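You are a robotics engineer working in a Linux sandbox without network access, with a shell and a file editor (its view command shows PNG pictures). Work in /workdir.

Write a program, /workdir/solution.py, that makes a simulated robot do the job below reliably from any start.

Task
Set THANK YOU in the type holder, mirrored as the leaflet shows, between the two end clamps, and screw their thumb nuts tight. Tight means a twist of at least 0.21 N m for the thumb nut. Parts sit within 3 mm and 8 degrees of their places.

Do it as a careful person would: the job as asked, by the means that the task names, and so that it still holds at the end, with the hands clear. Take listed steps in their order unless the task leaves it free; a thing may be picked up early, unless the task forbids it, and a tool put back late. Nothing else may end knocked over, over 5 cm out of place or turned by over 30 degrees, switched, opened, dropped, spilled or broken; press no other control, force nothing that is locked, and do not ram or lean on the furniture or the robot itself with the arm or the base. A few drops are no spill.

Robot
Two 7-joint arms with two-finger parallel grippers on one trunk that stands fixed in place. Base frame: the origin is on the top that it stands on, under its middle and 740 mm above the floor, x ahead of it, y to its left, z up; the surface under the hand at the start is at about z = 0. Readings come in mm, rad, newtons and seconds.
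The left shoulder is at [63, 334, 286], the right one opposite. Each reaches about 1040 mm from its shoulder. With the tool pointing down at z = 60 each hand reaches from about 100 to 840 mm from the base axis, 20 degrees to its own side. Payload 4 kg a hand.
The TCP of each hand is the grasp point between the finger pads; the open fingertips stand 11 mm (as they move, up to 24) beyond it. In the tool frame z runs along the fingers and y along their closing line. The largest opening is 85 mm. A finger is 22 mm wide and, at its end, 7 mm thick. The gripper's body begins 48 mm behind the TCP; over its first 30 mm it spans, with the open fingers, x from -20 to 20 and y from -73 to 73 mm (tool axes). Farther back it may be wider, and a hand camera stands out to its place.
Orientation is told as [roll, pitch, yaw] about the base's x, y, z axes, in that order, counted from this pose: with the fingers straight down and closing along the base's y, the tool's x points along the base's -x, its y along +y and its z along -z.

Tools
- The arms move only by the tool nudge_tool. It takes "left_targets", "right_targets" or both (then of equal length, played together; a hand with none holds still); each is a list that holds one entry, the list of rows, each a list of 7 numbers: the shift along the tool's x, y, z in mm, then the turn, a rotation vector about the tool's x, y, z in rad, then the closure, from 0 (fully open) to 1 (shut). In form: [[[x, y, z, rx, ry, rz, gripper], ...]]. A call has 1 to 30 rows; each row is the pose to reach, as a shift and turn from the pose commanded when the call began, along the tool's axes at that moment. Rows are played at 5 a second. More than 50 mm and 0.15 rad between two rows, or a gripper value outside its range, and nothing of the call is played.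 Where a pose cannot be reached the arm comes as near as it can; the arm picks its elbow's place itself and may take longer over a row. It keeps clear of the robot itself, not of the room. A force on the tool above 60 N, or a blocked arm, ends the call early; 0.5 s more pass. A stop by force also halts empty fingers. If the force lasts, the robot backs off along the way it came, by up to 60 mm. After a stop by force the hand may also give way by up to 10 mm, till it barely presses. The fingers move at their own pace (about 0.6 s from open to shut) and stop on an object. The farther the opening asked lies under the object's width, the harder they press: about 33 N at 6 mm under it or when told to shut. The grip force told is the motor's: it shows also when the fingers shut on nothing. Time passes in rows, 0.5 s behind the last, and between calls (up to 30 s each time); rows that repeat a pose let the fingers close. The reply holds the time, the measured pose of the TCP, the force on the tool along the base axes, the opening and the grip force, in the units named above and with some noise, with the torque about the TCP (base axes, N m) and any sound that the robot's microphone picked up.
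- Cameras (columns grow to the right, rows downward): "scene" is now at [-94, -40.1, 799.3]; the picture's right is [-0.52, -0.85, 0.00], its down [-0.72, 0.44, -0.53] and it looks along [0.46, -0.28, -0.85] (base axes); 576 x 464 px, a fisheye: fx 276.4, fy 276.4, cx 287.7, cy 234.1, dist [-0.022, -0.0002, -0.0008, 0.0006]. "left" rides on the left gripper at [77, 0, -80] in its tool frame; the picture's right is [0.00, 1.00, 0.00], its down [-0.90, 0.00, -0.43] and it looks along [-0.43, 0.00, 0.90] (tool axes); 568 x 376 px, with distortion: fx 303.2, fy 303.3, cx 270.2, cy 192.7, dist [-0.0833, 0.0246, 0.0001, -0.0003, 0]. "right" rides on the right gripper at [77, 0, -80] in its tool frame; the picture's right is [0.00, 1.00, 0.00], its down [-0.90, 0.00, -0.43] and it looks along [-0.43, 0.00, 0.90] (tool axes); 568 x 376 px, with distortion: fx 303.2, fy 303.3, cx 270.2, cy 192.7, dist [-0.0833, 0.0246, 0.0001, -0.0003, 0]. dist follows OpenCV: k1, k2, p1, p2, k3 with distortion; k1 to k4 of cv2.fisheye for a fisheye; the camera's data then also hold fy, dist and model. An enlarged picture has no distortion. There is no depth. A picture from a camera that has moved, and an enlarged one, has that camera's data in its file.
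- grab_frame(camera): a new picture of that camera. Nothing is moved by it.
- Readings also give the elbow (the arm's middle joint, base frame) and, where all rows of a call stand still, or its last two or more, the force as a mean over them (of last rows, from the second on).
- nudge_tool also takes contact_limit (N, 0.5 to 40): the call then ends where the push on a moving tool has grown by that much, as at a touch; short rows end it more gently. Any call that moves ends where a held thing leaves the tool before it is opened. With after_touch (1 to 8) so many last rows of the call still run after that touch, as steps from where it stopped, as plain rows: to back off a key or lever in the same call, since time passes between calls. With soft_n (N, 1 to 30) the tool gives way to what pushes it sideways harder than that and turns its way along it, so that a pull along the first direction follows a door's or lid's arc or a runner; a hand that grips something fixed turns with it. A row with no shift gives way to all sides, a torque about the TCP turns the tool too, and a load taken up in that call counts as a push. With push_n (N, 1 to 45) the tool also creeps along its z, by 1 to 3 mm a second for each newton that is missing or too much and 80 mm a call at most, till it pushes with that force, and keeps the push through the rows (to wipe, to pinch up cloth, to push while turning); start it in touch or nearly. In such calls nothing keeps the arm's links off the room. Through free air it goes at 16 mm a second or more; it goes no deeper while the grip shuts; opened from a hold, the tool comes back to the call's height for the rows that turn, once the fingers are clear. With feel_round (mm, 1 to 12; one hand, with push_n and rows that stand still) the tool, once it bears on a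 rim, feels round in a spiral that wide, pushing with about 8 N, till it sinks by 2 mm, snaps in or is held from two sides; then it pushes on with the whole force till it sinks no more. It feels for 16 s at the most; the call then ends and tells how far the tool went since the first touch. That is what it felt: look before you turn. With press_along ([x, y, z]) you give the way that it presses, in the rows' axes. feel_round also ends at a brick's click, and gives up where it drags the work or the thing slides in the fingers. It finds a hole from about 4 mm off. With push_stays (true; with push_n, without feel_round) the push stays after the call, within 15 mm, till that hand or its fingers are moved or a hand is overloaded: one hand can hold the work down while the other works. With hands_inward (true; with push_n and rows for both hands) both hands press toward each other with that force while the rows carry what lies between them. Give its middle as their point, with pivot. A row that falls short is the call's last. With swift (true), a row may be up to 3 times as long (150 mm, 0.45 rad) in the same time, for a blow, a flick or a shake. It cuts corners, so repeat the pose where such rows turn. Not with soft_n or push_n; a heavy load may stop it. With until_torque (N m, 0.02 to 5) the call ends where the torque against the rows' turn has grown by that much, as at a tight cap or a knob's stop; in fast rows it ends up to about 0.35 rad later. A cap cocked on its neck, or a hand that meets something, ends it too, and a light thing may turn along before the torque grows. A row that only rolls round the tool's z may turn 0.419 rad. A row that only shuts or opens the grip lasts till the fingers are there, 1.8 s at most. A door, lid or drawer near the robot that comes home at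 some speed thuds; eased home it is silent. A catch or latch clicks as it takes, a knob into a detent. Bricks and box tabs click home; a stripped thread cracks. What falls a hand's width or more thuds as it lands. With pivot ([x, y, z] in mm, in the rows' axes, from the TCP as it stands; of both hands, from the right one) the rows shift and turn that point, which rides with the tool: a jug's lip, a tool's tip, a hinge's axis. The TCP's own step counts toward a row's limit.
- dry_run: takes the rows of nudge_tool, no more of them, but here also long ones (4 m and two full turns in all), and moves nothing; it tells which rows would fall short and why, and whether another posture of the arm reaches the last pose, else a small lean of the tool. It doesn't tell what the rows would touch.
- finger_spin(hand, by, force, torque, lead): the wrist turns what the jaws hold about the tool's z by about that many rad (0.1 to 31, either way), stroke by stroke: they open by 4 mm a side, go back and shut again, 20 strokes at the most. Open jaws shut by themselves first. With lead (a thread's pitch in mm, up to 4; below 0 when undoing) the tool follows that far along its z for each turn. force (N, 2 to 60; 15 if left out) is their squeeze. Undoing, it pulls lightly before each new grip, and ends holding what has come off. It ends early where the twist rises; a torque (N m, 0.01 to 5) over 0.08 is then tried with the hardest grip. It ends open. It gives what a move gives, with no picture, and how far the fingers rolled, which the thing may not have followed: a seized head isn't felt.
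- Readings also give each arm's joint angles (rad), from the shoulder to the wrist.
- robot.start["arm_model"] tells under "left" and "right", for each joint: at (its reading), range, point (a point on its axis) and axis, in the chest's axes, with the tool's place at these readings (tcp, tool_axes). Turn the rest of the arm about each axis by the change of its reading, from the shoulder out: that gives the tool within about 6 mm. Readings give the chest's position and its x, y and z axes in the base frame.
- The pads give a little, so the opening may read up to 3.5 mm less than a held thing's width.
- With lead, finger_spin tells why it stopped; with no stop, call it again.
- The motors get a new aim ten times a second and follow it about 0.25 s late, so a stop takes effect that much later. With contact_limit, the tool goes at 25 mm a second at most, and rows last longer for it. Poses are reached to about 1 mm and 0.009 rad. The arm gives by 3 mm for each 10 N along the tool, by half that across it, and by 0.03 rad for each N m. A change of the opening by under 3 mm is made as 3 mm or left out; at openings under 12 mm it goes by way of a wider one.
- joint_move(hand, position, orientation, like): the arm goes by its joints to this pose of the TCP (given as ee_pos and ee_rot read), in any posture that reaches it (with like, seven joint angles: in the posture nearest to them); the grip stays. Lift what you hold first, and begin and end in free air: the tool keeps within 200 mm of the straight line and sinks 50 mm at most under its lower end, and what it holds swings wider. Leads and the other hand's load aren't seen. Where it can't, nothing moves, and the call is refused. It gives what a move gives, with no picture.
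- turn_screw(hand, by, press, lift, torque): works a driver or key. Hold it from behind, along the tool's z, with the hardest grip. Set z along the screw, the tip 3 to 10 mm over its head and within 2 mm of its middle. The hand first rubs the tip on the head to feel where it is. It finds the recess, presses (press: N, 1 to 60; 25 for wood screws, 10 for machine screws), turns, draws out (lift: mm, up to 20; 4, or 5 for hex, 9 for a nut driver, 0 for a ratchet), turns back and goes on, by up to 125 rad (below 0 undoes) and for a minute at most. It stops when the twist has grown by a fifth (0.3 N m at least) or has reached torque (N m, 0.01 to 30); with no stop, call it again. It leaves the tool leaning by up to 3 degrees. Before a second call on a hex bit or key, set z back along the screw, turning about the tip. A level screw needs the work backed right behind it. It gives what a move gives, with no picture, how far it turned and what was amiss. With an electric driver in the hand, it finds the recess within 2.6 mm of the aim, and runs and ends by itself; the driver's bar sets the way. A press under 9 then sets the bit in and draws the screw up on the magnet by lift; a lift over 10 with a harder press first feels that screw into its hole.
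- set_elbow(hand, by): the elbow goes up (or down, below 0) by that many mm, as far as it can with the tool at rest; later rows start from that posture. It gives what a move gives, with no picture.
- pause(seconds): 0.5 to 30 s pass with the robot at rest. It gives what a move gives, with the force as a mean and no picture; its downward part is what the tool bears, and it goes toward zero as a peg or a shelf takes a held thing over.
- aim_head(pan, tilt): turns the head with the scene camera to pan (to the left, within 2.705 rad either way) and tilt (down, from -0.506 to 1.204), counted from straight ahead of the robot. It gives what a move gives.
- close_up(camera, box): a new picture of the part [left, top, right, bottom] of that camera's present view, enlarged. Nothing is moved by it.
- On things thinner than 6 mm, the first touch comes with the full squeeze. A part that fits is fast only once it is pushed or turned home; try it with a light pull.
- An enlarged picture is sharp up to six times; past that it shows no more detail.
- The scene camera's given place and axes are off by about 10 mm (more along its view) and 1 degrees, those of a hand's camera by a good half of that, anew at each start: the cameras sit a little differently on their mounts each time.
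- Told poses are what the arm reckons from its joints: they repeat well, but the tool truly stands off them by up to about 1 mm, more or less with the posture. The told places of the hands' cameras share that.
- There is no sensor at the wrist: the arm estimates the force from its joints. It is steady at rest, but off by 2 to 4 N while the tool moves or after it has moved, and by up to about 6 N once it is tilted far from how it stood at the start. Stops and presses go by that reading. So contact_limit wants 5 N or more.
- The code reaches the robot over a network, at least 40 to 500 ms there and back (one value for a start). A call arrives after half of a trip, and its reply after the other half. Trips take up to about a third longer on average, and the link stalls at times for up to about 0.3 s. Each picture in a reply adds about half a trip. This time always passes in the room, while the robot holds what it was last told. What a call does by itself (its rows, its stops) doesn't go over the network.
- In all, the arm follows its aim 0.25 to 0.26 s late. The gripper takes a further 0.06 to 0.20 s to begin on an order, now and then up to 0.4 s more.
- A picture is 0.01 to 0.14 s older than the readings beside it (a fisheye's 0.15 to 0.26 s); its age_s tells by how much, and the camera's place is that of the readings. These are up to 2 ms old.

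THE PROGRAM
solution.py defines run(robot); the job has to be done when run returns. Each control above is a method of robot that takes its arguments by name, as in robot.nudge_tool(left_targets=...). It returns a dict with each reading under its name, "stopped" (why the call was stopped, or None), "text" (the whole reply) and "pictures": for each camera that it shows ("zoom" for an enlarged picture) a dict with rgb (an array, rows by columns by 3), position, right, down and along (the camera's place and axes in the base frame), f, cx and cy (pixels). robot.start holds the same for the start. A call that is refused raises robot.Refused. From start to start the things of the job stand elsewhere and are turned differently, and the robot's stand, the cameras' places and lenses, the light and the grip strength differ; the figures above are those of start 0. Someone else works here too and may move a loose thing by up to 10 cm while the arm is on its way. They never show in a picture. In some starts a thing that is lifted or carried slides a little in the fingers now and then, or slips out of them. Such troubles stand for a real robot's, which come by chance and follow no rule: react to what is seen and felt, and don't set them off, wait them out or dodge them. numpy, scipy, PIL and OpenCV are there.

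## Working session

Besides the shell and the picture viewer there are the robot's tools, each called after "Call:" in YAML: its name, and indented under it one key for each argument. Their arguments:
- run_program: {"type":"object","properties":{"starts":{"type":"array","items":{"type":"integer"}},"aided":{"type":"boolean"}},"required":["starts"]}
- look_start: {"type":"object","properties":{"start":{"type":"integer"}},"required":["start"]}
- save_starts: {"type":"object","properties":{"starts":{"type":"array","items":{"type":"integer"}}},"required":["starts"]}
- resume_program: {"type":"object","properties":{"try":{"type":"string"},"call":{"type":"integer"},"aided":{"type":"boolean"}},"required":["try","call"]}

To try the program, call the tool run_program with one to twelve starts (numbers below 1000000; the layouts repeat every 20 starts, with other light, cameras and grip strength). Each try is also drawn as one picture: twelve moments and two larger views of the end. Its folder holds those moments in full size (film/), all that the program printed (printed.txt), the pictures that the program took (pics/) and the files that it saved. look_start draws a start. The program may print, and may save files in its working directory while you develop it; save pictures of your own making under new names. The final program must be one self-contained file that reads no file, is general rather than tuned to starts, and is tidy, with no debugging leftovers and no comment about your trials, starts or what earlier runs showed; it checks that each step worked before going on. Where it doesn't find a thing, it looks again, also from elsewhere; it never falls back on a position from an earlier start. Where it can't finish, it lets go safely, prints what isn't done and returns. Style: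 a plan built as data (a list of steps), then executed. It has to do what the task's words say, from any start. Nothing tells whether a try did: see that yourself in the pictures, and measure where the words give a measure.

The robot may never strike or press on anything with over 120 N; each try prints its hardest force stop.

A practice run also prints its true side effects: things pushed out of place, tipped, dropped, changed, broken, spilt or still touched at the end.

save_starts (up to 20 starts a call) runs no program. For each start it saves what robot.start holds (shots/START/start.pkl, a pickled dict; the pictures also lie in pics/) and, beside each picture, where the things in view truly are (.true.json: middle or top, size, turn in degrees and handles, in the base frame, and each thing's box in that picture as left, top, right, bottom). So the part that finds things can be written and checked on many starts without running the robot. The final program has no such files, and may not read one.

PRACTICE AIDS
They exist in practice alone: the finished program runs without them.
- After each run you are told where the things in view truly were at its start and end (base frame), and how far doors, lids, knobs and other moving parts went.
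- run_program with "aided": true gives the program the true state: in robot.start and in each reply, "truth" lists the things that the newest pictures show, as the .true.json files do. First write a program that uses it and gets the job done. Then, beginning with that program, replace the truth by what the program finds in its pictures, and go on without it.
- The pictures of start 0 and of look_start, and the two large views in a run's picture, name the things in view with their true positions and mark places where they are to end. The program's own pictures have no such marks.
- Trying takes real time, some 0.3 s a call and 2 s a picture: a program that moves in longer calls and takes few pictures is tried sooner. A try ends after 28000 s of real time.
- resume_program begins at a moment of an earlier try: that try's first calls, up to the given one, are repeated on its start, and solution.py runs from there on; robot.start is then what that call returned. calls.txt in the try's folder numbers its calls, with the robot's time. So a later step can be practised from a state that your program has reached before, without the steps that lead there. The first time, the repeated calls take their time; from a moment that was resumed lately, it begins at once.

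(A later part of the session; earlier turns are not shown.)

```bash
cd /workdir && cat src/c_arm.py src/d_room.py
```

```text
# ---------------------------------------------------------------------------------- the arms

TOOL_AXES = np.diag([-1.0, 1, -1, 1])
FULL_OPENING, WRIST, LINK, CAMERA = 85, 309.0, 48.0, (-77, 0, 80)
ROWS, STRIDE, TURN = 20, 45.0, 0.14
CARRY, HIGH = 92.0, 330.0  # heights of the TCP that clear the parts, and the leaflet
POST = [rod((0, 0, -40), (0, 0, 10), 42), rod((0, 0, 0), (0, 0, 70), 34), Solid(frame(-19, 0, 103), (91, 25, 9)),
        rod((-5, 0, 100), (-150, 0, 760), 22)]


def tip_depth(opening):
    """How far the fingertips stand beyond the TCP."""
    return 24 - 13 * (opening / FULL_OPENING) ** 3


@cache
def hand_balls(opening):
    """Balls (x, y, z, radius) that fill the hand, in its frame."""
    tip, half = -tip_depth(opening), opening / 2
    side = [(x, half + 3.5, tip + 3.5, 3.5) for x in (-7.5, 0, 7.5)]
    side += [(x, half + 6, tip + z, 6) for x in (-5, 5) for z in (13, 24)]
    side += [(0, half + 12, tip + 42, 15), (0, 53, 63, 20), (0, 22, 63, 20), (-50, 22, 160, 28)]
    middle = [(0, 0, z, 46) for z in (115, 165, 215, 265)] + [(32, 0, 110, 30), (-50, 0, 110, 28), (-85, 0, 95, 26)]
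    return np.array(side + [(x, -y, z, radius) for x, y, z, radius in side] + middle, float)


def place_balls(poses, balls):
    """The balls of a hand at each of the poses."""
    frames = frame(*np.reshape(poses, (-1, 5)).T)
    centres = balls[:, :3] @ frames[:, :3, :3].transpose(0, 2, 1) + frames[:, None, :3, 3]
    return np.concatenate([centres, np.broadcast_to(balls[:, 3:], centres.shape[:2] + (1,))], -1)


def subdivide(poses, stride):
    """Poses along the straight lines through the given ones, without the first."""
    path = []
    for a, b in itertools.pairwise(poses):
        count = int(max(norm((b - a)[:3]) / stride, norm((b - a)[3:]) / TURN)) + 1
        path += [a + (b - a) * k / count for k in range(1, count + 1)]


def travel(*poses):
    """The time that the way through the poses takes."""
    return sum(np.hypot(norm((b - a)[:3]) / 225, norm((b - a)[3:]) / 0.7) for a, b in itertools.pairwise(poses))


def above(pose, height=None):
    """The pose drawn back along the fingers till the TCP is at that height, or clear of the parts."""
    height = height or max(CARRY, pose[2] + 40)
    return pose_like(frame(*pose) @ frame(z=(height - pose[2]) / np.cos(pose[4])), pose)


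def pose_like(matrix, near):
    """The pose of a frame, with the count of turns in its yaw as in another pose."""
    pose = pose_of(matrix)
    pose[3] = near[3] + wrap(pose[3] - near[3])
    return pose


class Arm:
    def __init__(self, robot, name):
        self.robot, self.name = robot, name
        start = robot.start
        model, chest = start["arm_model"][name], rigid(start["chest position"], np.array(start["chest axes"]).T)
        self.points, self.axes = apply(chest, model["point"]), np.array(model["axis"]) @ chest[:3, :3].T
        self.zero, self.limits = np.array(model["at"]), np.array(model["range"])
        self.limits[1, 0] = 0  # the upper arm is not to lean back
        self.home = chest @ rigid(model["tcp"], np.array(model["tool_axes"]).T) @ TOOL_AXES
        self.senses = np.sign([self.axes[0, 2], self.axes[6] @ self.home[:3, 2]])
        self.shoulder = np.r_[self.points[0, :2], self.points[1, 2]]
        self.column = rod((*self.shoulder[:2], 0), self.shoulder, 50)
        self.mount, self.holder = np.eye(4), None
        self.opening = FULL_OPENING
        self.read(start)

    # Its geometry

    def polar(self, pose):
        """The wrist's bearing and radius from the shoulder, the TCP's height, the roll and the pitch.

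        The roll is about how far the last joint stands from its middle.
        """
        x, y = pose[:2] + WRIST * np.sin(pose[4]) * np.array([np.cos(pose[3]), np.sin(pose[3])]) - self.shoulder[:2]
        return np.array([np.arctan2(y, x), np.hypot(x, y), pose[2], pose[3] - np.arctan2(y, x) - pi, pose[4]])

    def poses(self, polars):
        bearing, radius, z, roll, pitch = np.transpose(polars)
        yaw, lean = bearing + pi + roll, WRIST * np.sin(pitch)
        return np.stack([self.shoulder[0] + radius * np.cos(bearing) - lean * np.cos(yaw),
                         self.shoulder[1] + radius * np.sin(bearing) - lean * np.sin(yaw), z, yaw, pitch], -1)

    def arcs(self, polars):
        """Poses a row apart on the arcs through polar poses, without the first."""
        path = []
        for a, b in itertools.pairwise(polars):
            steps = np.diff(self.poses(np.linspace(a, b, 9)), axis=0) * 8
            count = int(max(norm(steps[:, :3], axis=1).max() / STRIDE, norm(steps[:, 3:], axis=1).max() / TURN)) + 1
            path.append(self.poses(np.linspace(a, b, count + 1)[1:]))
        return np.vstack(path)

    def unwound(self, matrix, roll=0.0):
        """The pose of a frame, with the count of turns that leaves the roll near the given one."""
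        return pose_like(matrix, (0, 0, 0, self.polar(pose_of(matrix))[0] + pi + roll))

    def strain(self, pose):
        """0 well inside the arm's range, and 1 at its end."""
        _, radius, z, roll, pitch = self.polar(pose)
        span = np.hypot(radius, z + WRIST * np.cos(pitch) - self.shoulder[2])
        return max(0, (310 - span) / 45, (span - 680) / 40, (abs(roll) - 2.6) / 0.38)

    def forward(self, joints):
        """The hand's frame, and a point and the axis of each joint."""
        moved, points, axes = np.eye(4), [], []
        for point, axis, angle in zip(self.points, self.axes, joints - self.zero):
            points.append(apply(moved, point))
            axes.append(moved[:3, :3] @ axis)
            turn = cv2.Rodrigues(axis * angle)[0]
            moved = moved @ rigid(point - turn @ point, turn)
        return moved @ self.home, np.array(points), np.array(axes)

    def toward(self, joints, target, elbow_free=False):
        """The joints after their least move toward a frame, and balls that fill the links."""
        hand, points, axes = self.forward(joints)
        error = np.r_[(target - hand)[:3, 3] / 1000, cv2.Rodrigues(target[:3, :3] @ hand[:3, :3].T)[0].ravel()]
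        jacobian = np.r_[np.cross(axes, hand[:3, 3] - points).T / 1000, axes.T] * [1, 1, elbow_free, 1, 1, 1, 1]
        change = jacobian.T @ np.linalg.solve(jacobian @ jacobian.T + 1e-5 * np.eye(6), error)
        centres = np.r_[np.linspace(points[1], points[3], 7)[1:], np.linspace(points[3], points[5], 6)[1:]]
        return joints + change / max(1, 2 * norm(change)), np.c_[centres, np.full(len(centres), LINK)]

    def posture(self, pose):
        """The joints for a pose with the elbow at its highest."""
        bearing, _, _, roll, _ = self.polar(pose)
        joints = np.array([self.senses[0] * bearing, 0.6, 0, 1.7, 0, 0.85, self.senses[1] * roll])
        for _ in range(8):
            joints, _ = self.toward(joints, frame(*pose))
        return joints

    def swivel(self, joints):
        """How far the elbow is turned from its highest place, round the line from shoulder to wrist."""
        shoulder, elbow, wrist = self.forward(joints)[1][[1, 3, 5]]
        normal = np.cross(elbow - shoulder, wrist - shoulder)
        return np.arcsin(min(1, abs(normal[2]) / norm(normal) * norm(wrist - shoulder) / norm((wrist - shoulder)[:2])))

    def spare(self, joints):
        return np.minimum(joints - self.limits[:, 0], self.limits[:, 1] - joints)

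    def follow(self, joints, path, elbow_free=False):
        """For each pose of a path, the joints, and balls that fill the links."""
        postures, links = [], []
        for target in frame(*path.T):
            for _ in range(2):
                joints, balls = self.toward(joints, target, elbow_free)
            postures.append(joints)
            links.append(balls)
        return np.array(postures), np.array(links)

    def solids(self, pose=None):
        """What the arm fills now, or would fill at a pose."""
        hand, points, _ = self.forward(self.joints if pose is None else self.posture(pose))
        return [rod(points[1], points[3], LINK), rod(points[3], points[5], LINK),
                *(Solid(hand @ frame(*ball[:3]), (0, 0, 0), ball[3]) for ball in hand_balls(round(self.width)))]

    # Its controls

    def read(self, reply, aim=None):
        """Takes in a reply.  Rows count from the commanded frame, which is kept track of as aim."""
        self.joints = np.array(reply[f"{self.name}_joint angles"])
        self.width = reply[f"{self.name}_width"]
        self.hand = rigid(reply[f"{self.name}_ee_pos"],
                          Rotation.from_euler("xyz", reply[f"{self.name}_ee_rot"]).as_matrix())
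        error = np.full(6, np.inf) if aim is None else untwist(inv(aim) @ self.hand)
        if norm(error[:3]) > 3 or norm(error[3:]) > 0.03:
            self.aim, self.sureness = self.hand, 1
        else:
            self.sureness = min(self.sureness + 1, 6)
            self.aim = aim @ twist(error / self.sureness)
        self.pose = self.unwound(self.aim, self.senses[1] * self.joints[6])

    def rows(self, poses):
        origin = inv(self.aim @ TOOL_AXES)
        return [[*map(float, untwist(origin @ frame(*pose) @ TOOL_AXES)), float(1 - self.opening / FULL_OPENING)]
                for pose in poses]

    def nudge(self, rows, aim=None, **options):
        """Plays the rows.  Returns why they were not played to their end, or None."""
        reply = self.robot.nudge_tool(**{f"{self.name}_targets": [rows]}, **options)
        hindrance = reply["stopped"] or ("out of reach" if "out of reach" in reply["text"] else None)
        self.read(reply, None if hindrance else aim)
        return hindrance

    def stay(self, count=1, **options):
        return self.nudge([[0, 0, 0, 0, 0, 0, float(1 - self.opening / FULL_OPENING)]] * count,
                          None if options else self.aim, **options)

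    def play(self, path, **options):
        return self.nudge(self.rows(path), frame(*path[-1]), **options)

    def move(self, *poses, stride=STRIDE, **options):
        """Goes through the poses on straight lines.  Returns why it ended early, or None."""
        path = subdivide([self.pose, *poses], stride)
        for stretch in np.array_split(path, (len(path) - 1) // ROWS + 1):
            hindrance = self.play(stretch, **options)
            if hindrance:
                return hindrance
        return None

    def go(self, *poses):
        hindrance = self.move(*poses)
        if hindrance:
            raise Setback(f"the {self.name} arm did not get through: {hindrance}")

    def feel(self, *poses):
        """Goes slowly.  Returns whether it got there without being stopped by a touch."""
        return not self.move(*poses, stride=4, contact_limit=14)

    def set_opening(self, opening):
        self.opening = opening
        self.stay()

    def would_pass(self, path):
        reply = self.robot.dry_run(**{f"{self.name}_targets": [self.rows(path)]})
        return "fall short" not in reply["text"]

    def raise_elbow(self):
        self.read(self.robot.set_elbow(hand=self.name, by=300), self.aim)

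    def unfold(self, pose):
        """Goes by its joints into the plain posture for an upright pose."""
        self.read(self.robot.joint_move(hand=self.name, position=pose[:3].tolist(),
                                        orientation=[0, 0, float(wrap(pose[3]))], like=self.posture(pose).tolist()))

    def spin(self):
        """Turns what is between the fingers down its thread.  Returns whether it came tight."""
        reply = self.robot.finger_spin(hand=self.name, by=31, lead=THREAD_LEAD, torque=TORQUE)
        self.read(reply)
        self.opening = min(self.width, FULL_OPENING)
        return "torque asked" in (reply["stopped"] or "")

    def look(self):
        return View(self.robot.grab_frame(camera=self.name)["pictures"][self.name], self.mount)


# ---------------------------------------------------------------------------------- planning

HOLDER_BOXES = [(0, 0, 124, 56, PLATE_TOP), (0, 0, 142, 11, PLATE_TOP), (0, 0, 59, 12, RAIL_TOP),
                (0, 50, 78, 5, RAIL_TOP), (0, -50, 78, 5, RAIL_TOP),
                (STUD_X, 0, 4, 4, STUD_TOP), (-STUD_X, 0, 4, 4, STUD_TOP)]
TABLE_CELLS = grid(np.arange(-550, 551, 50), np.arange(-350, 351, 50), 15).reshape(-1, 3)
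FREE_SPOTS = grid(np.arange(-300, 301, 60), np.arange(-250, 111, 60)).reshape(-1, 3)
PITCHES = np.arange(-9, 10) * 0.1
DEPTHS = [9.5, 4.5, 2.5, 0.5, -3]  # how far the fingertips may reach down past the middle of a part
SHIFTS = [-4.5, 0, 3]  # and how far aside, so that they also clear the table when it has been turned over
RESTS = [(360, HIGH), (460, HIGH), (350, 450), (245, 135)]  # radius from the shoulder, and height
TABLE = Solid(frame(z=-50), (2000, 2000, 50))
PLAY = 10.0  # the fingers open by this much more than a part is wide


@dataclass
class Hold:
    arm: Arm
    part: Part
    grip: np.ndarray  # the hand's frame in the part's
    width: float
    stance: np.ndarray  # the part's frame over a spot, as near to upright as this hold can lay it down

    @property
    def held(self):
        return Part(self.part.kind, self.arm.hand @ inv(self.grip))

    @property
    def rights(self):
        return self.stance[2, 2] > self.part.place[2, 2] + 0.01

    def pose(self, place):
        return self.arm.unwound(place @ self.grip)

    def fingers(self):
        return hand_balls(round(self.width + PLAY))

    def balls(self):
        corners = Part(self.part.kind, inv(self.grip)).corners()
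        return np.vstack([self.fingers(), np.c_[corners, np.zeros(len(corners))]])


def effort(hold, goal):
    """A rough measure in seconds, by which plain, near and well seen holds come first."""
    arm, pick, put = hold.arm, hold.pose(hold.part.place), hold.pose(goal)
    awkwardness = 8 * max(abs(pick[4]), abs(put[4])) + 3 * max(arm.strain(pick), arm.strain(put)) ** 2
    return travel(arm.pose, above(pick), above(put)) + awkwardness + hold.part.seen_from / 300


def paths(arm, start, end):
    """Paths between two poses: the plain arc, then detours, the shortest first."""
    start, end = arm.polar(start), arm.polar(end)
    yield arm.arcs([start, end])
    dice = np.random.default_rng(0)

    def raised(polar, height):
        return np.r_[polar[:2], max(polar[2], height), polar[3:]]

    def astray(share):
        polar = dice.normal(start + (end - start) * share, (0.2, 90, 0, 1, 0.15))
        return np.r_[polar[:2], dice.uniform(CARRY, HIGH + 30), polar[3:]]

    detours = [[np.r_[start[:3], end[3:]]], [np.r_[end[:3], start[3:]]], [raised(end, start[2])],
               [raised(start, end[2])], [raised(start, HIGH), raised(end, HIGH)]]
    detours += [[np.r_[polar[0], radius, 135, roll, 0] for polar in (start, end)]
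                for radius in (225, 245) for roll in (start[3], end[3], -2, -1, 0, 1, 2)]
    detours += [[astray(0.5)] for _ in range(100)] + [[astray(0.15), astray(0.85)] for _ in range(400)]
    yield from sorted((arm.arcs([start, *vias, end]) for vias in detours
                       if all(arm.strain(via) < 1 for via in arm.poses(vias))), key=len)


class Room:
    """What is known of the table, and the ways that the arms can take over it."""

    def __init__(self, arms):
        self.arms = arms
        self.fixed = POST + [arm.column for arm in arms]
        self.holder, self.furniture = None, []
        self.loose, self.placed = [], {}
        self.unseen, self.lost_at = np.ones(len(TABLE_CELLS), bool), None
        self.barred = []

    @property
    def obstacles(self):
        return self.fixed + self.furniture

    def furnish(self, views):
        leaflet, _ = max((find_leaflet(view, self.holder) for view in views), key=lambda found: found[1])
        wall, _ = max((find_wall(view, self.holder) for view in views), key=lambda found: found[1])
        sheet = leaflet @ frame(0, -7, 0, pi / 2, -pi / 3)
        self.furniture = [Solid(sheet @ frame(150, 0, -20), (150, 210, 20), 8),
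                          Solid(leaflet @ frame(0, 155, 125), (210, 35, 130), 8),
                          Solid(wall @ frame(0, 200, 500), (2000, 200, 1000))]

    def holder_solids(self):
        return [Solid(self.holder @ frame(x, y, top / 2), (a, b, top / 2)) for x, y, a, b, top in HOLDER_BOXES]

    @property
    def known(self):
        return [*self.loose, *self.placed.values()]

    def neighbours(self, place, but=None):
        """The low things round a place."""
        parts = [part for part in self.known if part is not but and apart(part.place, place) < 150]
        return [solid for part in parts for solid in part.solids()] + self.holder_solids()

    def parts(self, kind):
        return [part for part in self.loose if part.kind == kind]

    def on_holder(self, place):
        x, y, _ = apply(inv(self.holder), place[:3, 3])
        return abs(x) < 128 and abs(y) < 60

    def is_free(self, spot, radius, but=None):
        return clearance(np.r_[spot[:2, 3], 5, radius], self.neighbours(spot, but) + self.obstacles) > 0

    # What the pictures show

    def in_sight(self, eye, points, solids, radius=0.0):
        """For each point, whether a cone of that radius from the eye to it is clear of the solids."""
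        points = np.reshape(points, (-1, 1, 3))
        lengths = norm(points - eye, axis=-1, keepdims=True)
        shares = 45 / lengths + (1 - 45 / lengths) * np.linspace(0, 1, 24)[:, None]
        rays = eye + shares * (points - eye)
        return np.all([(solid.distance(rays) > radius * shares[..., 0]).all(1) for solid in solids], axis=0)

    def in_plain_view(self, view, points, solids):
        points = np.reshape(points, (-1, 3))
        around = points[:, None] + grid([-25, 25], [-25, 25]).reshape(-1, 3)
        sharp = norm(points - view.eye, axis=1) ** 2 / view.eye[2] < 1.9 * view.picture["f"]
        return sharp & np.isfinite(view.colours(around)).all((1, 2)) & self.in_sight(view.eye, points, solids, 20)

    def notice(self, view, base, screens=None):
        """Takes the parts in a picture into the list.  Given what may screen parts, strikes out the missing."""
        solids = (screens or []) + self.obstacles
        if screens:
            self.unseen &= ~self.in_plain_view(view, apply(base, TABLE_CELLS), solids)
            self.loose = [part for part in self.loose if not self.in_plain_view(view, part.middle, solids)[0]
                          or part.stray and agreement(view, part) > 0]
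        seen = [part for part in self.loose if part.stray]
        for _, part in sorted((hit for family in FAMILIES for hit in match(view, base, family)),
                              key=lambda hit: -hit[0]):
            if not any(part.overlaps(other) for other in seen):
                seen.append(part)
                if not self.on_holder(part.place) and self.in_sight(view.eye, part.middle, solids)[0]:
                    self.enter(part, view)

    def enter(self, part, view):
        part.seen_from = norm(view.eye - part.middle)
        same = [other for other in self.loose if part.overlaps(other) or
                other.kind == part.kind and apart(part.place, other.place) < 30]
        if all(part.seen_from < max(other.seen_from, 300) for other in same):
            self.loose = [other for other in self.loose if other not in same] + [part]

    def suspects(self, view, base, kind, screens):
        """Points at which a picture shows the material of a kind of part, though no part is known there."""
        points = blobs(view, base, SHAPES[kind].material, self.known)
        return list(points[self.in_sight(view.eye, points, screens + self.obstacles, 12)])

    def lose(self, place):
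        """Marks the table round a place as to be looked at anew."""
        self.lost_at = np.r_[place[:2, 3], 15]
        self.unseen |= norm(apply(self.holder, TABLE_CELLS) - self.lost_at, axis=1) < 150

    # Ways

    def easy(self, arm, joints, path, others=(), elbow_free=False):
        """For each pose of a path, whether the joints are off their ends and the links are clear."""
        postures, links = arm.follow(joints, path, elbow_free)
        least_spare, least_gap = (0.02, 0) if elbow_free else (0.06, 8)
        off_ends = (arm.spare(postures) > np.minimum(least_spare, arm.spare(joints) - 0.03)).all(1)
        solids = [solid for solid in (*self.obstacles, *others) if solid is not arm.column]
        gaps = np.min([solid.distance(links[..., :3]).min(1) for solid in solids], axis=0) - LINK
        return off_ends & (gaps > least_gap) & (np.abs(postures[:, 2] - joints[2]) < 0.8)

    def way(self, arm, start, end, balls, others=()):
        """The poses of the quickest clear way between two, or None."""
        solids = [*self.obstacles, *others, *(solid for part in self.loose if part.stray for solid in part.solids())]
        margin = min(20, clearance(place_balls([start, end], balls), solids) - 1)
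        clear = (path for path in paths(arm, start, end) if clearance(place_balls(path, balls), solids) > margin
                 and clearance(place_balls(subdivide([start, *path], 15), balls), solids) > margin)
        joints = arm.posture(start)
        return next((path for path in clear if self.easy(arm, joints, path, others)[1:].all()), None)

    def allows(self, arm, poses, balls, margin):
        """Whether the arm can go straight through the poses."""
        if max(map(arm.strain, poses)) > 1:
            return False
        if any(arm is other and travel(poses[0], pose) < 0.15 for other, pose in self.barred):
            return False
        if clearance(place_balls(np.linspace(poses[0], poses[-1], 5), balls), self.obstacles) < margin:
            return False
        joints = arm.posture(poses[0])
        return arm.spare(joints).min() > 0.09 and self.easy(arm, joints, np.array(poses)).all()

    def fits(self, hold, place, low_things=()):
        """Whether the hand can come down to the part, or with it, at that place."""
        pose = hold.pose(place)
        return (clearance(place_balls(np.linspace(pose, above(pose), 7), hold.fingers()), low_things) > 0.9
                and self.allows(hold.arm, [above(pose), pose], hold.balls(), 4))

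    def holds(self, part):
        """The holds by which a part can be taken and put in place.  A stray block has yet to be read."""
        shape, low_things = part.shape, self.neighbours(part.place, part)
        if part.tilt > 0.02 or part.stray and shape.material == "wood":
            return
        for arm, (line, width, direct) in itertools.product(self.arms, shape.grasps):
            hold = Hold(arm, part, line @ frame(z=tip_depth(width) - shape.depth), width, np.eye(4))
            if direct and self.fits(hold, part.place, low_things):
                yield hold

    def any_holds(self, part):
        """The holds by which a part can be taken and laid down on the table, however it lies."""
        low_things = self.neighbours(part.place, part)
        level = [(line, width) for line, width, _ in part.shape.grasps if abs((part.place @ line)[2, 1]) < 0.02]
        for arm, (line, width), pitch in itertools.product(self.arms, level, PITCHES):
            *middle, lean = pose_of(part.place @ line)
            turns = [turn for turn in wrap(np.arange(4) * pi / 2 - lean) if abs(pitch + turn) < PITCHES[-1] + 0.01]
            turn = max(turns, key=lambda turn: (frame(pitch=lean + turn) @ inv(line))[2, 2] - abs(turn) / 10)
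            stance = Part(part.kind, frame(pitch=lean + turn) @ rigid((0, 0, 0), line[:3, :3].T)).lowered(0)
            for depth, shift in itertools.product(DEPTHS, SHIFTS if abs(turn) > 1 else [0]):
                tips = frame(*middle) @ frame(shift * np.sign(pitch), 0, 11 * abs(np.sin(pitch)) - depth, 0, pitch)
                hold = Hold(arm, part, inv(part.place) @ tips @ frame(z=tip_depth(width)), width, stance)
                on_table = place_balls([hold.pose(part.lowered(0)), hold.pose(stance)], hold.fingers())
                if clearance(on_table, [TABLE]) > 1.5 and self.fits(hold, part.place, low_things):
                    yield hold
                    break

    def goals(self, hold, step):
        """The frames in which the hold can put its part in place."""
        symmetry = hold.part.shape.symmetry
        for yaw in np.arange(symmetry) * 2 * pi / symmetry:
            goal = hold.arm.holder @ frame(*step.place) @ frame(yaw=yaw)
            if step.action != "screw" or 0.6 < hold.arm.polar(hold.pose(goal))[3] < 2.2:
                yield goal

    def spots(self, hold, but=None):
        """Frames on the table in which the hold's part can be laid down."""
        places = [hold.arm.holder @ frame(*spot) for spot in FREE_SPOTS]
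        return [place @ frame(yaw=yaw) @ hold.stance for place in places if self.is_free(place, 70, but)
                for yaw in np.arange(0.2, 2 * pi, pi / 3)]

    def can_carry(self, hold, goal):
        arm, pick, put = hold.arm, above(hold.pose(hold.part.place)), above(hold.pose(goal))
        return self.fits(hold, goal) and self.way(arm, pick, put, hold.balls()) is not None

    def can_fetch(self, hold):
        return self.way(hold.arm, hold.arm.pose, above(hold.pose(hold.part.place)), hold.balls()) is not None

    def is_handy(self, part, step):
        """Whether a part can with ease be put in place from where it lies, or else be turned more upright."""
        if part.tilt > 0.02:
            return any(hold.rights for hold in self.any_holds(part))
        return part.kind != step.kind or any(
            self.can_carry(hold, goal) for hold in self.holds(part)
            if not hold.arm.strain(hold.pose(part.place)) for goal in self.goals(hold, step))

    def transfer(self, parts, step):
        """A hold by which one of the parts can be put in place, and its goal."""
        transfers = [(hold, goal) for part in parts for hold in self.holds(part) for goal in self.goals(hold, step)]
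        return next(((hold, goal) for hold, goal in sorted(transfers, key=lambda transfer: effort(*transfer))
                     if self.can_carry(hold, goal) and self.can_fetch(hold)), None)

    def relocation(self, parts, step):
        """A hold by which one of the parts can be laid where it is handier, and its goal."""
        holds = sorted((hold for part in parts for hold in self.any_holds(part)),
                       key=lambda hold: effort(hold, hold.part.place) - 30 * hold.rights)
        for hold in filter(self.can_fetch, holds[:30]):
            spots = [spot for spot in self.spots(hold, hold.part) if hold.arm.strain(hold.pose(spot)) < 0.6]
            handy = (spot for spot in sorted(spots, key=lambda spot: effort(hold, spot)) if self.fits(hold, spot)
                     and (hold.rights or self.is_handy(Part(hold.part.kind, spot), step)))
            for spot in itertools.islice(handy, 5):
                if self.can_carry(hold, spot):
                    return hold, spot
        return None

    def plan(self, step):
        """A hold, the part's goal, and whether that is its place in the holder and not just a handier one."""
        parts = [part for part in self.parts(step.kind) if self.on_holder(part.place)] or self.parts(step.kind)
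        crowd = [other for other in self.loose
                 if other not in parts and any(apart(other.place, part.place) < 70 for part in parts)]
        for method, choice in ((self.transfer, parts), (self.relocation, parts), (self.relocation, crowd)):
            found = method(choice, step)
            if found:
                return *found, method == self.transfer
        return None

    def outlooks(self, point, heights):
        """Arms and poses from which a hand's camera has the point in the middle, the handiest first."""
        choices = [(arm, arm.unwound(frame(*point[:2], height, yaw) @ frame(39 - 0.48 * height)))
                   for arm in self.arms for height in heights for yaw in np.arange(0, 2 * pi, pi / 6)]
        for arm, pose in sorted(choices, key=lambda choice: travel(choice[0].pose, choice[1])):
            if (self.in_sight(apply(frame(*pose), CAMERA), point, self.obstacles, 10)[0]
                    and self.allows(arm, [pose], hand_balls(FULL_OPENING), 20)):
                yield arm, pose

    def rests(self, arm):
        """Poses in which an arm can wait, as far as it can swing to either side; the handiest first."""
        start, _, _, roll, _ = arm.polar(arm.pose)
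        found = []
        for sense in (1, -1):
            for bearing in np.arange(start + sense * 0.125, sense * 2.9, sense * 0.25):
                poses = arm.poses([(bearing, radius, z, np.clip(roll, -1.5, 1.5), 0) for radius, z in RESTS])
                poses = [pose for pose in poses if self.allows(arm, [pose], hand_balls(FULL_OPENING), 20)]
                if not poses:
                    break
                found += [pose for pose in poses if abs(apply(inv(self.holder), pose[:3])[0]) < 800]
        return sorted(found, key=lambda pose: travel(arm.pose, pose) + norm(pose[:2] - arm.shoulder[:2]) / 200
                      - norm(pose[:2] + arm.shoulder[:2] * (-1, 1)) / 100)
```

```bash
cd /workdir && cat src/e_job.py
```

```text
# ---------------------------------------------------------------------------------- the work

# The hand's x, z and yaw in the holder's frame for the views by which its camera is calibrated.
CALIBRATION_VIEWS = [(-50, 220, 0), (-100, 110, 0), (100, 110, 0), (100, 110, pi), (-100, 110, pi), (50, 220, pi)]
HOLDER_FIT = ([15, 15, 8, 0.02, 0.02, 0.03], (15, 5, 2))
STANDING_FIT = ([3, 3, 0.1, 0.002, 0.002, 0.1], (3, 1.5, 1.2))
HELD_FIT = ([2, 2, 1, 0.01, 0.05, 0.02], (3, 1.5, 1.2))
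ATTEMPTS = 12


class Job:
    def __init__(self, robot):
        self.robot = robot
        self.arms = [Arm(robot, name) for name in ("left", "right")]
        self.room = Room(self.arms)
        self.scene_mount = np.eye(4)
        self.hold = None

    # Getting about

    def other(self, arm):
        return self.arms[arm is self.arms[0]]

    def follow(self, arm, path):
        """Plays a path.  The elbow drifts aside as the hand turns, and is raised again when need be."""
        raised = False
        while len(path):
            easy = self.room.easy(arm, arm.joints, path[:ROWS], self.other(arm).solids(), elbow_free=True)
            stretch = path[:len(easy) if easy.all() else np.argmin(easy)]
            passable = len(stretch) and arm.would_pass(stretch)
            if passable:
                hindrance = arm.play(stretch)
                if hindrance:
                    raise Setback(f"the {arm.name} arm was stopped on its way: {hindrance}")
                path = path[len(stretch):]
            elif raised:
                self.room.barred.append((arm, path[-1]))
                raise Setback(f"the {arm.name} arm cannot go the way that was planned")
            raised = not (passable and easy.all()) or arm.swivel(arm.joints) > 0.4
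            if raised:
                arm.raise_elbow()

    def balls(self, arm):
        """Balls that fill the hand and what it holds."""
        if self.hold and self.hold.arm is arm:
            return self.hold.balls()
        return hand_balls(round(arm.opening))

    def travel(self, arm, pose):
        """Takes an arm to a pose.  It first draws back if the other arm cannot get out of its way."""
        for _ in range(2):
            path = self.room.way(arm, arm.pose, pose, self.balls(arm))
            if path is None:
                break
            sweep = [arm.follow(arm.posture(arm.pose), path)[1], place_balls([*path, above(pose, 30)], self.balls(arm))]
            if self.make_room(self.other(arm), np.vstack([part.reshape(-1, 4) for part in sweep])):
                return self.follow(arm, path)
            self.rest(arm, sorted(self.room.rests(arm), key=lambda rest: -norm(rest[:2] - self.other(arm).pose[:2])))
        self.room.barred.append((arm, pose))
        raise Setback(f"the {arm.name} arm has no clear way")

    def make_room(self, arm, sweep):
        """Takes an arm out of the way of the other.  Returns whether that worked."""
        gap = clearance(sweep, arm.solids())
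        if gap < 50:
            gaps = [(min(clearance(sweep, arm.solids(pose)), 70), pose) for pose in self.room.rests(arm)]
            self.rest(arm, [pose for wider, pose in sorted(gaps, key=lambda pair: -pair[0]) if wider > max(gap, 0) + 10])
        return clearance(sweep, arm.solids()) > 5

    def rest(self, arm, poses):
        for pose in itertools.islice(poses, 4):
            path = self.room.way(arm, arm.pose, pose, self.balls(arm), self.other(arm).solids())
            if path is not None:
                return self.follow(arm, path)

    def views_of(self, point, heights):
        """Views of a point by the hands' cameras, each from another side."""
        tried = []
        while True:
            choices = ((arm, pose) for arm, pose in self.room.outlooks(point, heights)
                       if all(abs(wrap(pose[3] - yaw)) > 1 for yaw in tried))
            arm, pose = next(choices, (None, None))
            if arm is None:
                return
            tried.append(pose[3])
            with suppress(Setback):
                self.travel(arm, pose)
                yield arm, arm.look()

    # Finding things

    def scene(self):
        return View(self.robot.grab_frame(camera="scene")["pictures"]["scene"], self.scene_mount)

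    def scene_tiles(self, scene):
        """Enlarged pictures that cover the table."""
        tiles, size = [], scene.rgb.shape[1::-1]
        for x, y in itertools.product((-380, 0, 380), (-160, 160)):
            corners = scene.pixels(apply(self.room.holder, grid([x - 230, x + 230], [y - 200, y + 200]))).reshape(-1, 2)
            low, high = np.clip([corners.min(0), corners.max(0)], 0, size)
            if (high - low).min() > 20:
                with suppress(self.robot.Refused):
                    reply = self.robot.close_up(camera="scene", box=[*map(int, low), *map(int, high)])
                    tiles.append(reply["pictures"]["zoom"])
        return tiles

    def spot_holder(self):
        """A view of the scene that shows the holder, and the holder's frame in it."""
        scene = View(self.robot.start["pictures"]["scene"], self.scene_mount)
        for pan in (0, -0.6, 0.6, None):
            holder = find_holder(scene)
            if holder is not None:
                return scene, holder
            if pan is not None:
                self.robot.aim_head(pan=pan, tilt=1.0)
                scene = self.scene()
        raise Setback("the type holder is not to be seen")

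    def overlook_holder(self):
        """The holder's frame as a hand's camera sees it from high up."""
        for _, view in self.views_of(self.room.holder[:3, 3], [HIGH]):
            guess = find_holder(view)
            if guess is None or travel(pose_of(inv(guess) @ self.room.holder), np.zeros(5)) > 0.4:
                guess = self.room.holder
            _, share, traced = fit(view, HOLDER_EDGES, guess, *HOLDER_FIT)
            if share > 0.5:
                return calibrate([view], [traced], guess, HAND_MOUNT, FREE_ON_TABLE)[1]
        raise Setback("the hands' cameras do not find the type holder")

    def calibrate_hand(self, arm):
        """Finds the mount of the hand's camera and the holder's frame.  Returns the pictures taken."""
        room, views, traces = self.room, [], []
        for x, z, yaw in CALIBRATION_VIEWS:
            polar = arm.polar(arm.unwound(room.holder @ frame(x, 0, z, yaw)))
            choices = [arm.poses(polar + (0, out, up, turn, 0)) for out, up, turn in sorted(
                itertools.product((0, 40, -40, 80, -80, -120, -160), (0, 50), (0, 0.5, -0.5)),
                key=lambda change: norm(np.multiply(change, (1, 1, 100))))]
            pose = next((pose for pose in choices if room.allows(arm, [pose], hand_balls(FULL_OPENING), 20)), None)
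            if pose is not None:
                with suppress(Setback):
                    self.travel(arm, pose)
                    view = arm.look()
                    _, share, traced = fit(view, HOLDER_EDGES, room.holder, *HOLDER_FIT)
                    if share > 0.25:
                        views.append(view)
                        traces.append(traced)
        if len(views) >= 3:
            mount, holder, _ = calibrate(views, traces, room.holder, HAND_MOUNT, FREE_ON_TABLE)
            views = [View(view.picture, mount) for view in views]
            traces = [trace(view, HOLDER_EDGES, holder, 2) for view in views]
            mount, holder, error = calibrate(views, traces, holder, HAND_MOUNT, FREE_ON_TABLE)
            if error < 0.5:
                arm.mount, arm.holder = mount, holder
                return [view.picture for view in views]
        print(f"The {arm.name} hand's camera could not be calibrated, so that hand is left out.")
        return []

    def survey(self):
        room = self.room
        for arm in self.arms:
            if arm.pose[2] < HIGH:
                arm.move(above(arm.pose, HIGH))
        scene, room.holder = self.spot_holder()
        traced = fit(scene, HOLDER_EDGES, room.holder, HOLDER_FIT[0], (15, 8, 6))[2]
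        tiles = self.scene_tiles(scene)
        room.furnish([scene])

        def align(holder):
            room.holder = holder
            self.scene_mount = calibrate([scene], [traced], holder, SCENE_MOUNT, np.full(6, 1e-4))[0]
            room.furnish([View(scene.picture, self.scene_mount)])

        for arm in self.arms:
            if arm.joints[1] < 0:
                arm.unfold(next((pose for pose in room.rests(arm) if pose[2] >= HIGH), arm.pose))
        align(self.overlook_holder())
        pictures = {}
        for arm in sorted(self.arms, key=lambda arm: apart(arm.hand, room.holder)):
            pictures[arm] = self.calibrate_hand(arm)
            if pictures[arm]:
                align(arm.holder)
        room.arms = [arm for arm in self.arms if pictures[arm]]
        for tile in tiles:
            room.notice(View(tile, self.scene_mount), room.holder)
        for arm in room.arms:
            for picture in pictures[arm][::5]:
                room.notice(View(picture, arm.mount), arm.holder)

    def screens(self):
        """What the arms and the part in hand hide."""
        return [solid for thing in self.arms + ([self.hold.held] if self.hold else []) for solid in thing.solids()]

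    def take_in(self, view, base):
        self.room.notice(view, base, self.screens())

    def examine(self, kind, point):
        """Looks from all sides at what may be a part of that kind, and takes it into the list if it is."""
        room, views, material = self.room, [], SHAPES[kind].material
        for arm, view in itertools.islice(self.views_of(point, [150, 220, HIGH]), 4):
            self.take_in(view, arm.holder)
            room.loose = [part for part in room.loose if part.kind != kind or norm(part.middle - point) > 35
                          or not (part.stray or kind == "nut")]
            near = [blob for blob in blobs(view, arm.holder, material, room.known) if norm(blob - point) < 60]
            if near:
                views.append(view)
                point = min(near, key=lambda blob: norm(blob - point))
            elif not views:
                return
        if len(views) > 1:
            part, filled = locate(views, kind, point, room.known, arm.holder[2, 3])
            if filled > 0.4:
                room.loose.append(part)

    def search_views(self):
        """Lists of views and their bases: where a part was lost, from the head, and all over the table."""
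        room = self.room
        cells = apply(room.holder, TABLE_CELLS)

        def by_hand(point):
            return [(view, arm.holder) for arm, view in itertools.islice(self.views_of(point, [220, HIGH]), 1)]

        if room.lost_at is not None:
            yield by_hand(room.lost_at)
        yield [(View(tile, self.scene_mount), room.holder) for tile in self.scene_tiles(self.scene())]
        for anew in (False, True):
            room.unseen |= anew
            while room.unseen.any():
                crowds = (norm(cells[:, None] - cells[room.unseen], axis=-1) < 160).sum(1)
                index = np.argmax(crowds * room.unseen)
                room.unseen[index] = False
                yield by_hand(cells[index])

    def search(self, kind, count):
        """Looks round till so many parts of a kind are known."""
        room, examined = self.room, []
        for views in self.search_views():
            for view, base in views:
                self.take_in(view, base)
            for point in [point for pair in views for point in room.suspects(*pair, kind, self.screens())]:
                if len(room.parts(kind)) < count and all(norm(point - other) > 30 for other in examined):
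                    examined.append(point)
                    self.examine(kind, point)
            if len(room.parts(kind)) >= count:
                room.lost_at = None
                return
        raise Impasse(f"a {kind} is not to be found")

    # Handling parts

    def inspect(self, hold):
        """Looks at the part under the hand.  Returns whether it is still about there, and can be taken so."""
        room, arm, old = self.room, hold.arm, hold.part
        view = arm.look()
        if old.stray and agreement(view, old) > 0.3:
            return True
        room.loose.remove(old)
        self.take_in(view, arm.holder)
        part = min(room.parts(old.kind), key=lambda part: apart(part.place, old.place), default=None)
        if old.stray or part is None or apart(part.place, old.place) > 20:
            room.lose(old.place)
            return False
        place, share, _ = fit(view, part.shape.edges, part.place, *STANDING_FIT)
        if part.kind == "nut" and share < 0.87:  # a nut looks much the same upside down
            self.examine(part.kind, part.middle)
            return False
        x, y, _, yaw, _ = pose_of(place if share > 0.5 else part.place)
        old_yaw = pose_of(old.place)[3]
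        turn = wrap(yaw - old_yaw, 2 * pi / part.shape.symmetry)
        part.place, hold.part = frame(x, y, part.place[2, 3], old_yaw + turn), part
        return abs(turn) < 0.3 and room.fits(hold, part.place, room.neighbours(part.place, part))

    def pick_up(self, hold):
        arm, pose = hold.arm, hold.pose(hold.part.place)
        if not arm.feel(above(pose, pose[2] + 25), pose):
            raise Setback(f"the fingers met something on the way down to the {hold.part.kind}")
        arm.set_opening(0)
        if abs(arm.width - hold.width) > 2.5:
            arm.set_opening(hold.width + PLAY)
            raise Setback(f"the fingers did not shut on the {hold.part.kind}")
        self.room.loose.remove(hold.part)
        self.hold = hold
        arm.go(pose + (0, 0, 25, 0, 0), above(pose))

    def check_hold(self):
        """Measures how the part sits in the fingers.  Returns the view."""
        hold, arm = self.hold, self.hold.arm
        if abs(arm.width - hold.width) > 2.5:
            raise Setback(f"the {hold.part.kind} has slipped")
        view = arm.look()
        place, share, _ = fit(view, hold.part.shape.edges, hold.held.place, *HELD_FIT, pose_of(hold.grip)[3])
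        if share < 0.5:
            raise Setback(f"the {hold.part.kind} does not sit in the fingers as it should")
        hold.grip = inv(place) @ arm.hand
        return view

    def check_stand(self, level):
        """Measures the hold more closely, now that the part is known to stand at that level."""
        hold, arm = self.hold, self.hold.arm
        view, place = arm.look(), hold.held.place
        ray = apply(place, (0, 0, hold.part.shape.height)) - view.eye
        guess = frame(*place[:3, 3] + ray * (level - place[2, 3]) / ray[2], pose_of(place)[3])
        place, share, _ = fit(view, hold.part.shape.edges, guess, *STANDING_FIT)
        if share > 0.5:
            hold.grip = inv(place) @ arm.hand

    def lower(self, goal, *offsets):
        """Takes the part slowly through offsets (x, z) from its goal.  Returns how high above that it ends."""
        hold, arm = self.hold, self.hold.arm
        if offsets:
            arm.feel(*(hold.pose(arm.holder @ frame(x, 0, z) @ inv(arm.holder) @ goal) for x, z in offsets))
        return hold.held.place[2, 3] - goal[2, 3]

    def let_go(self):
        hold, self.hold = self.hold, None
        hold.arm.set_opening(hold.width + PLAY)

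    def lift(self, arm):
        if arm.pose[2] < CARRY - 3:
            arm.go(above(arm.pose))

    def lay_down(self, spot):
        """Lays the part on the table, if the spot is free."""
        hold = self.hold
        self.take_in(hold.arm.look(), hold.arm.holder)
        if not self.room.is_free(spot, 62):
            raise Setback("the spot on the table is taken")
        self.lower(spot, (0, 25), (0, -1))
        self.let_go()
        self.room.loose.append(Part(hold.part.kind, spot, stray=spot[2, 2] < 0.9))
        self.lift(hold.arm)

    # The three actions; each begins with the part held over its goal

    def hang(self, step, goal, depth=2.5):
        """Puts the part's hole over the stud and lowers it till it is less than depth above its goal."""
        arm = self.hold.arm
        for _ in range(3):
            self.check_hold()
            height = self.lower(goal, (0, STUD_TOP - step.place[2] + 5), (0, depth - 3.5))
            if height > depth:
                arm.stay(2, push_n=10, feel_round=3)
                height = self.lower(goal)
            if height < depth:
                return self.let_go()
            self.lift(arm)
        raise Setback(f"the {step.kind} does not go over the stud")

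    def set(self, step, goal):
        """Lowers the block a little to the right of its place, and slides it against its neighbour."""
        arm, lead = self.hold.arm, min(3, COLUMNS[-1] - step.place[0])
        over_rails = RAIL_TOP - PLATE_TOP + 3
        self.check_hold()
        for aside in (3, 3, 3, 14, 26):
            height = self.lower(goal, (aside, 35), (aside, over_rails), (lead, over_rails), (lead, -2.5))
            if height < 5:
                self.check_stand(PLATE_TOP)
                self.lower(goal, (0, 0))
                return self.let_go()
            if height < over_rails + 2:
                self.check_stand(RAIL_TOP)
                self.lift(arm)
            else:
                self.lift(arm)
                self.check_hold()
        raise Setback(f"the {step.kind} block does not go down between the rails")

    def screw(self, step, goal):
        arm = self.hold.arm
        self.hang(step, goal, depth=10)
        if not any(arm.spin() for _ in range(6)):
            raise Impasse("the nut does not come tight")

    def sighting(self, view, kind, goal):
        """The part that a picture shows at that goal, or None."""
        place, share, _ = fit(view, SHAPES[kind].edges, goal, *STANDING_FIT)
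        part = Part(kind, place)
        return part if share > 0.5 and part.is_at(goal) else None

    def confirm(self, steps, views):
        """Looks till the parts of the steps have been seen in their places.  The others count as lost."""
        room, steps = self.room, list(steps)
        for step in steps:
            room.placed.pop(step, None)
        for arm, view in views:
            for step in list(steps):
                part = self.sighting(view, step.kind, arm.holder @ frame(*step.place))
                if part:
                    room.placed[step] = part
                    steps.remove(step)
            if not steps:
                return
        room.lose(room.holder @ frame(*steps[0].place))
        trouble = Impasse if any(step.action == "screw" for step in steps) else Setback
        raise trouble(f"the {steps[0].kind} does not sit in its place")

    def verify(self, arm, step, goal):
        self.lift(arm)
        others = itertools.islice(self.views_of(goal[:3, 3], [CARRY + 30, 220]), 2)
        self.confirm([step], itertools.chain([(arm, arm.look())], others))

    # The plan

    def attempt(self, step):
        """Puts a part in place, or does what must come first: finds it, or lays it where it is handier."""
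        room = self.room
        needed = sum(other.kind == step.kind and other not in room.placed for other in PLAN)
        if len(room.parts(step.kind)) < needed:
            self.search(step.kind, needed)
        plan = room.plan(step)
        if plan is None:
            room.barred.clear()
            self.examine(step.kind, room.parts(step.kind)[0].middle)
            raise Setback(f"there is no way to take the {step.kind}")
        hold, goal, final = plan
        arm = hold.arm
        arm.opening = hold.width + PLAY
        self.travel(arm, above(hold.pose(hold.part.place)))
        if self.inspect(hold):
            self.pick_up(hold)
            self.travel(arm, above(hold.pose(goal)))
            if final:
                getattr(self, step.action)(step, goal)
                self.verify(arm, step, goal)
            else:
                self.lay_down(goal)

    def recover(self):
        """Gets the hands empty and up."""
        hold = self.hold
        if hold and hold.arm.width < 6:
            self.room.lose(hold.arm.hand)
            self.let_go()
        for arm in self.arms:
            self.lift(arm)
        if self.hold:
            spots = sorted(self.room.spots(hold), key=lambda spot: travel(hold.arm.pose, hold.pose(spot)))
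            for spot in itertools.islice((spot for spot in spots if self.room.fits(hold, spot)), 1):
                self.travel(hold.arm, above(hold.pose(spot)))
                self.lay_down(spot)

    def carry_out(self, step):
        for _ in range(ATTEMPTS):
            try:
                self.recover()
                if not self.hold:
                    self.attempt(step)
            except Setback as setback:
                print(f"Setback: {setback}.")
            if step in self.room.placed:
                print(f"Done: {step}.")
                return
        raise Impasse(f"all attempts to {step} have failed")

    def execute(self, plan):
        """Carries out the steps, looks the work over, and does again what has come undone."""
        for _ in range(3):
            for step in plan:
                if step not in self.room.placed:
                    self.carry_out(step)
            try:
                return self.confirm(plan, itertools.islice(self.views_of(self.room.holder[:3, 3], [150, 220]), 4))
            except Setback as setback:
                print(f"Setback: {setback}.")

    def finish(self):
        for _ in range(3):
            with suppress(Setback):
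                self.recover()
        for arm in self.room.arms:
            if arm.pose[2] < HIGH - 50:
                with suppress(Setback):
                    self.rest(arm, (pose for pose in self.room.rests(arm) if pose[2] >= HIGH))


def run(robot):
    job = Job(robot)
    try:
        job.survey()
        job.execute(PLAN)
    except (Setback, Impasse) as reason:
        print(f"Giving up: {reason}.")
    if job.room.holder is not None:
        job.finish()
    for step in PLAN:
        if step not in job.room.placed:
            print(f"Not done: {step}.")
```

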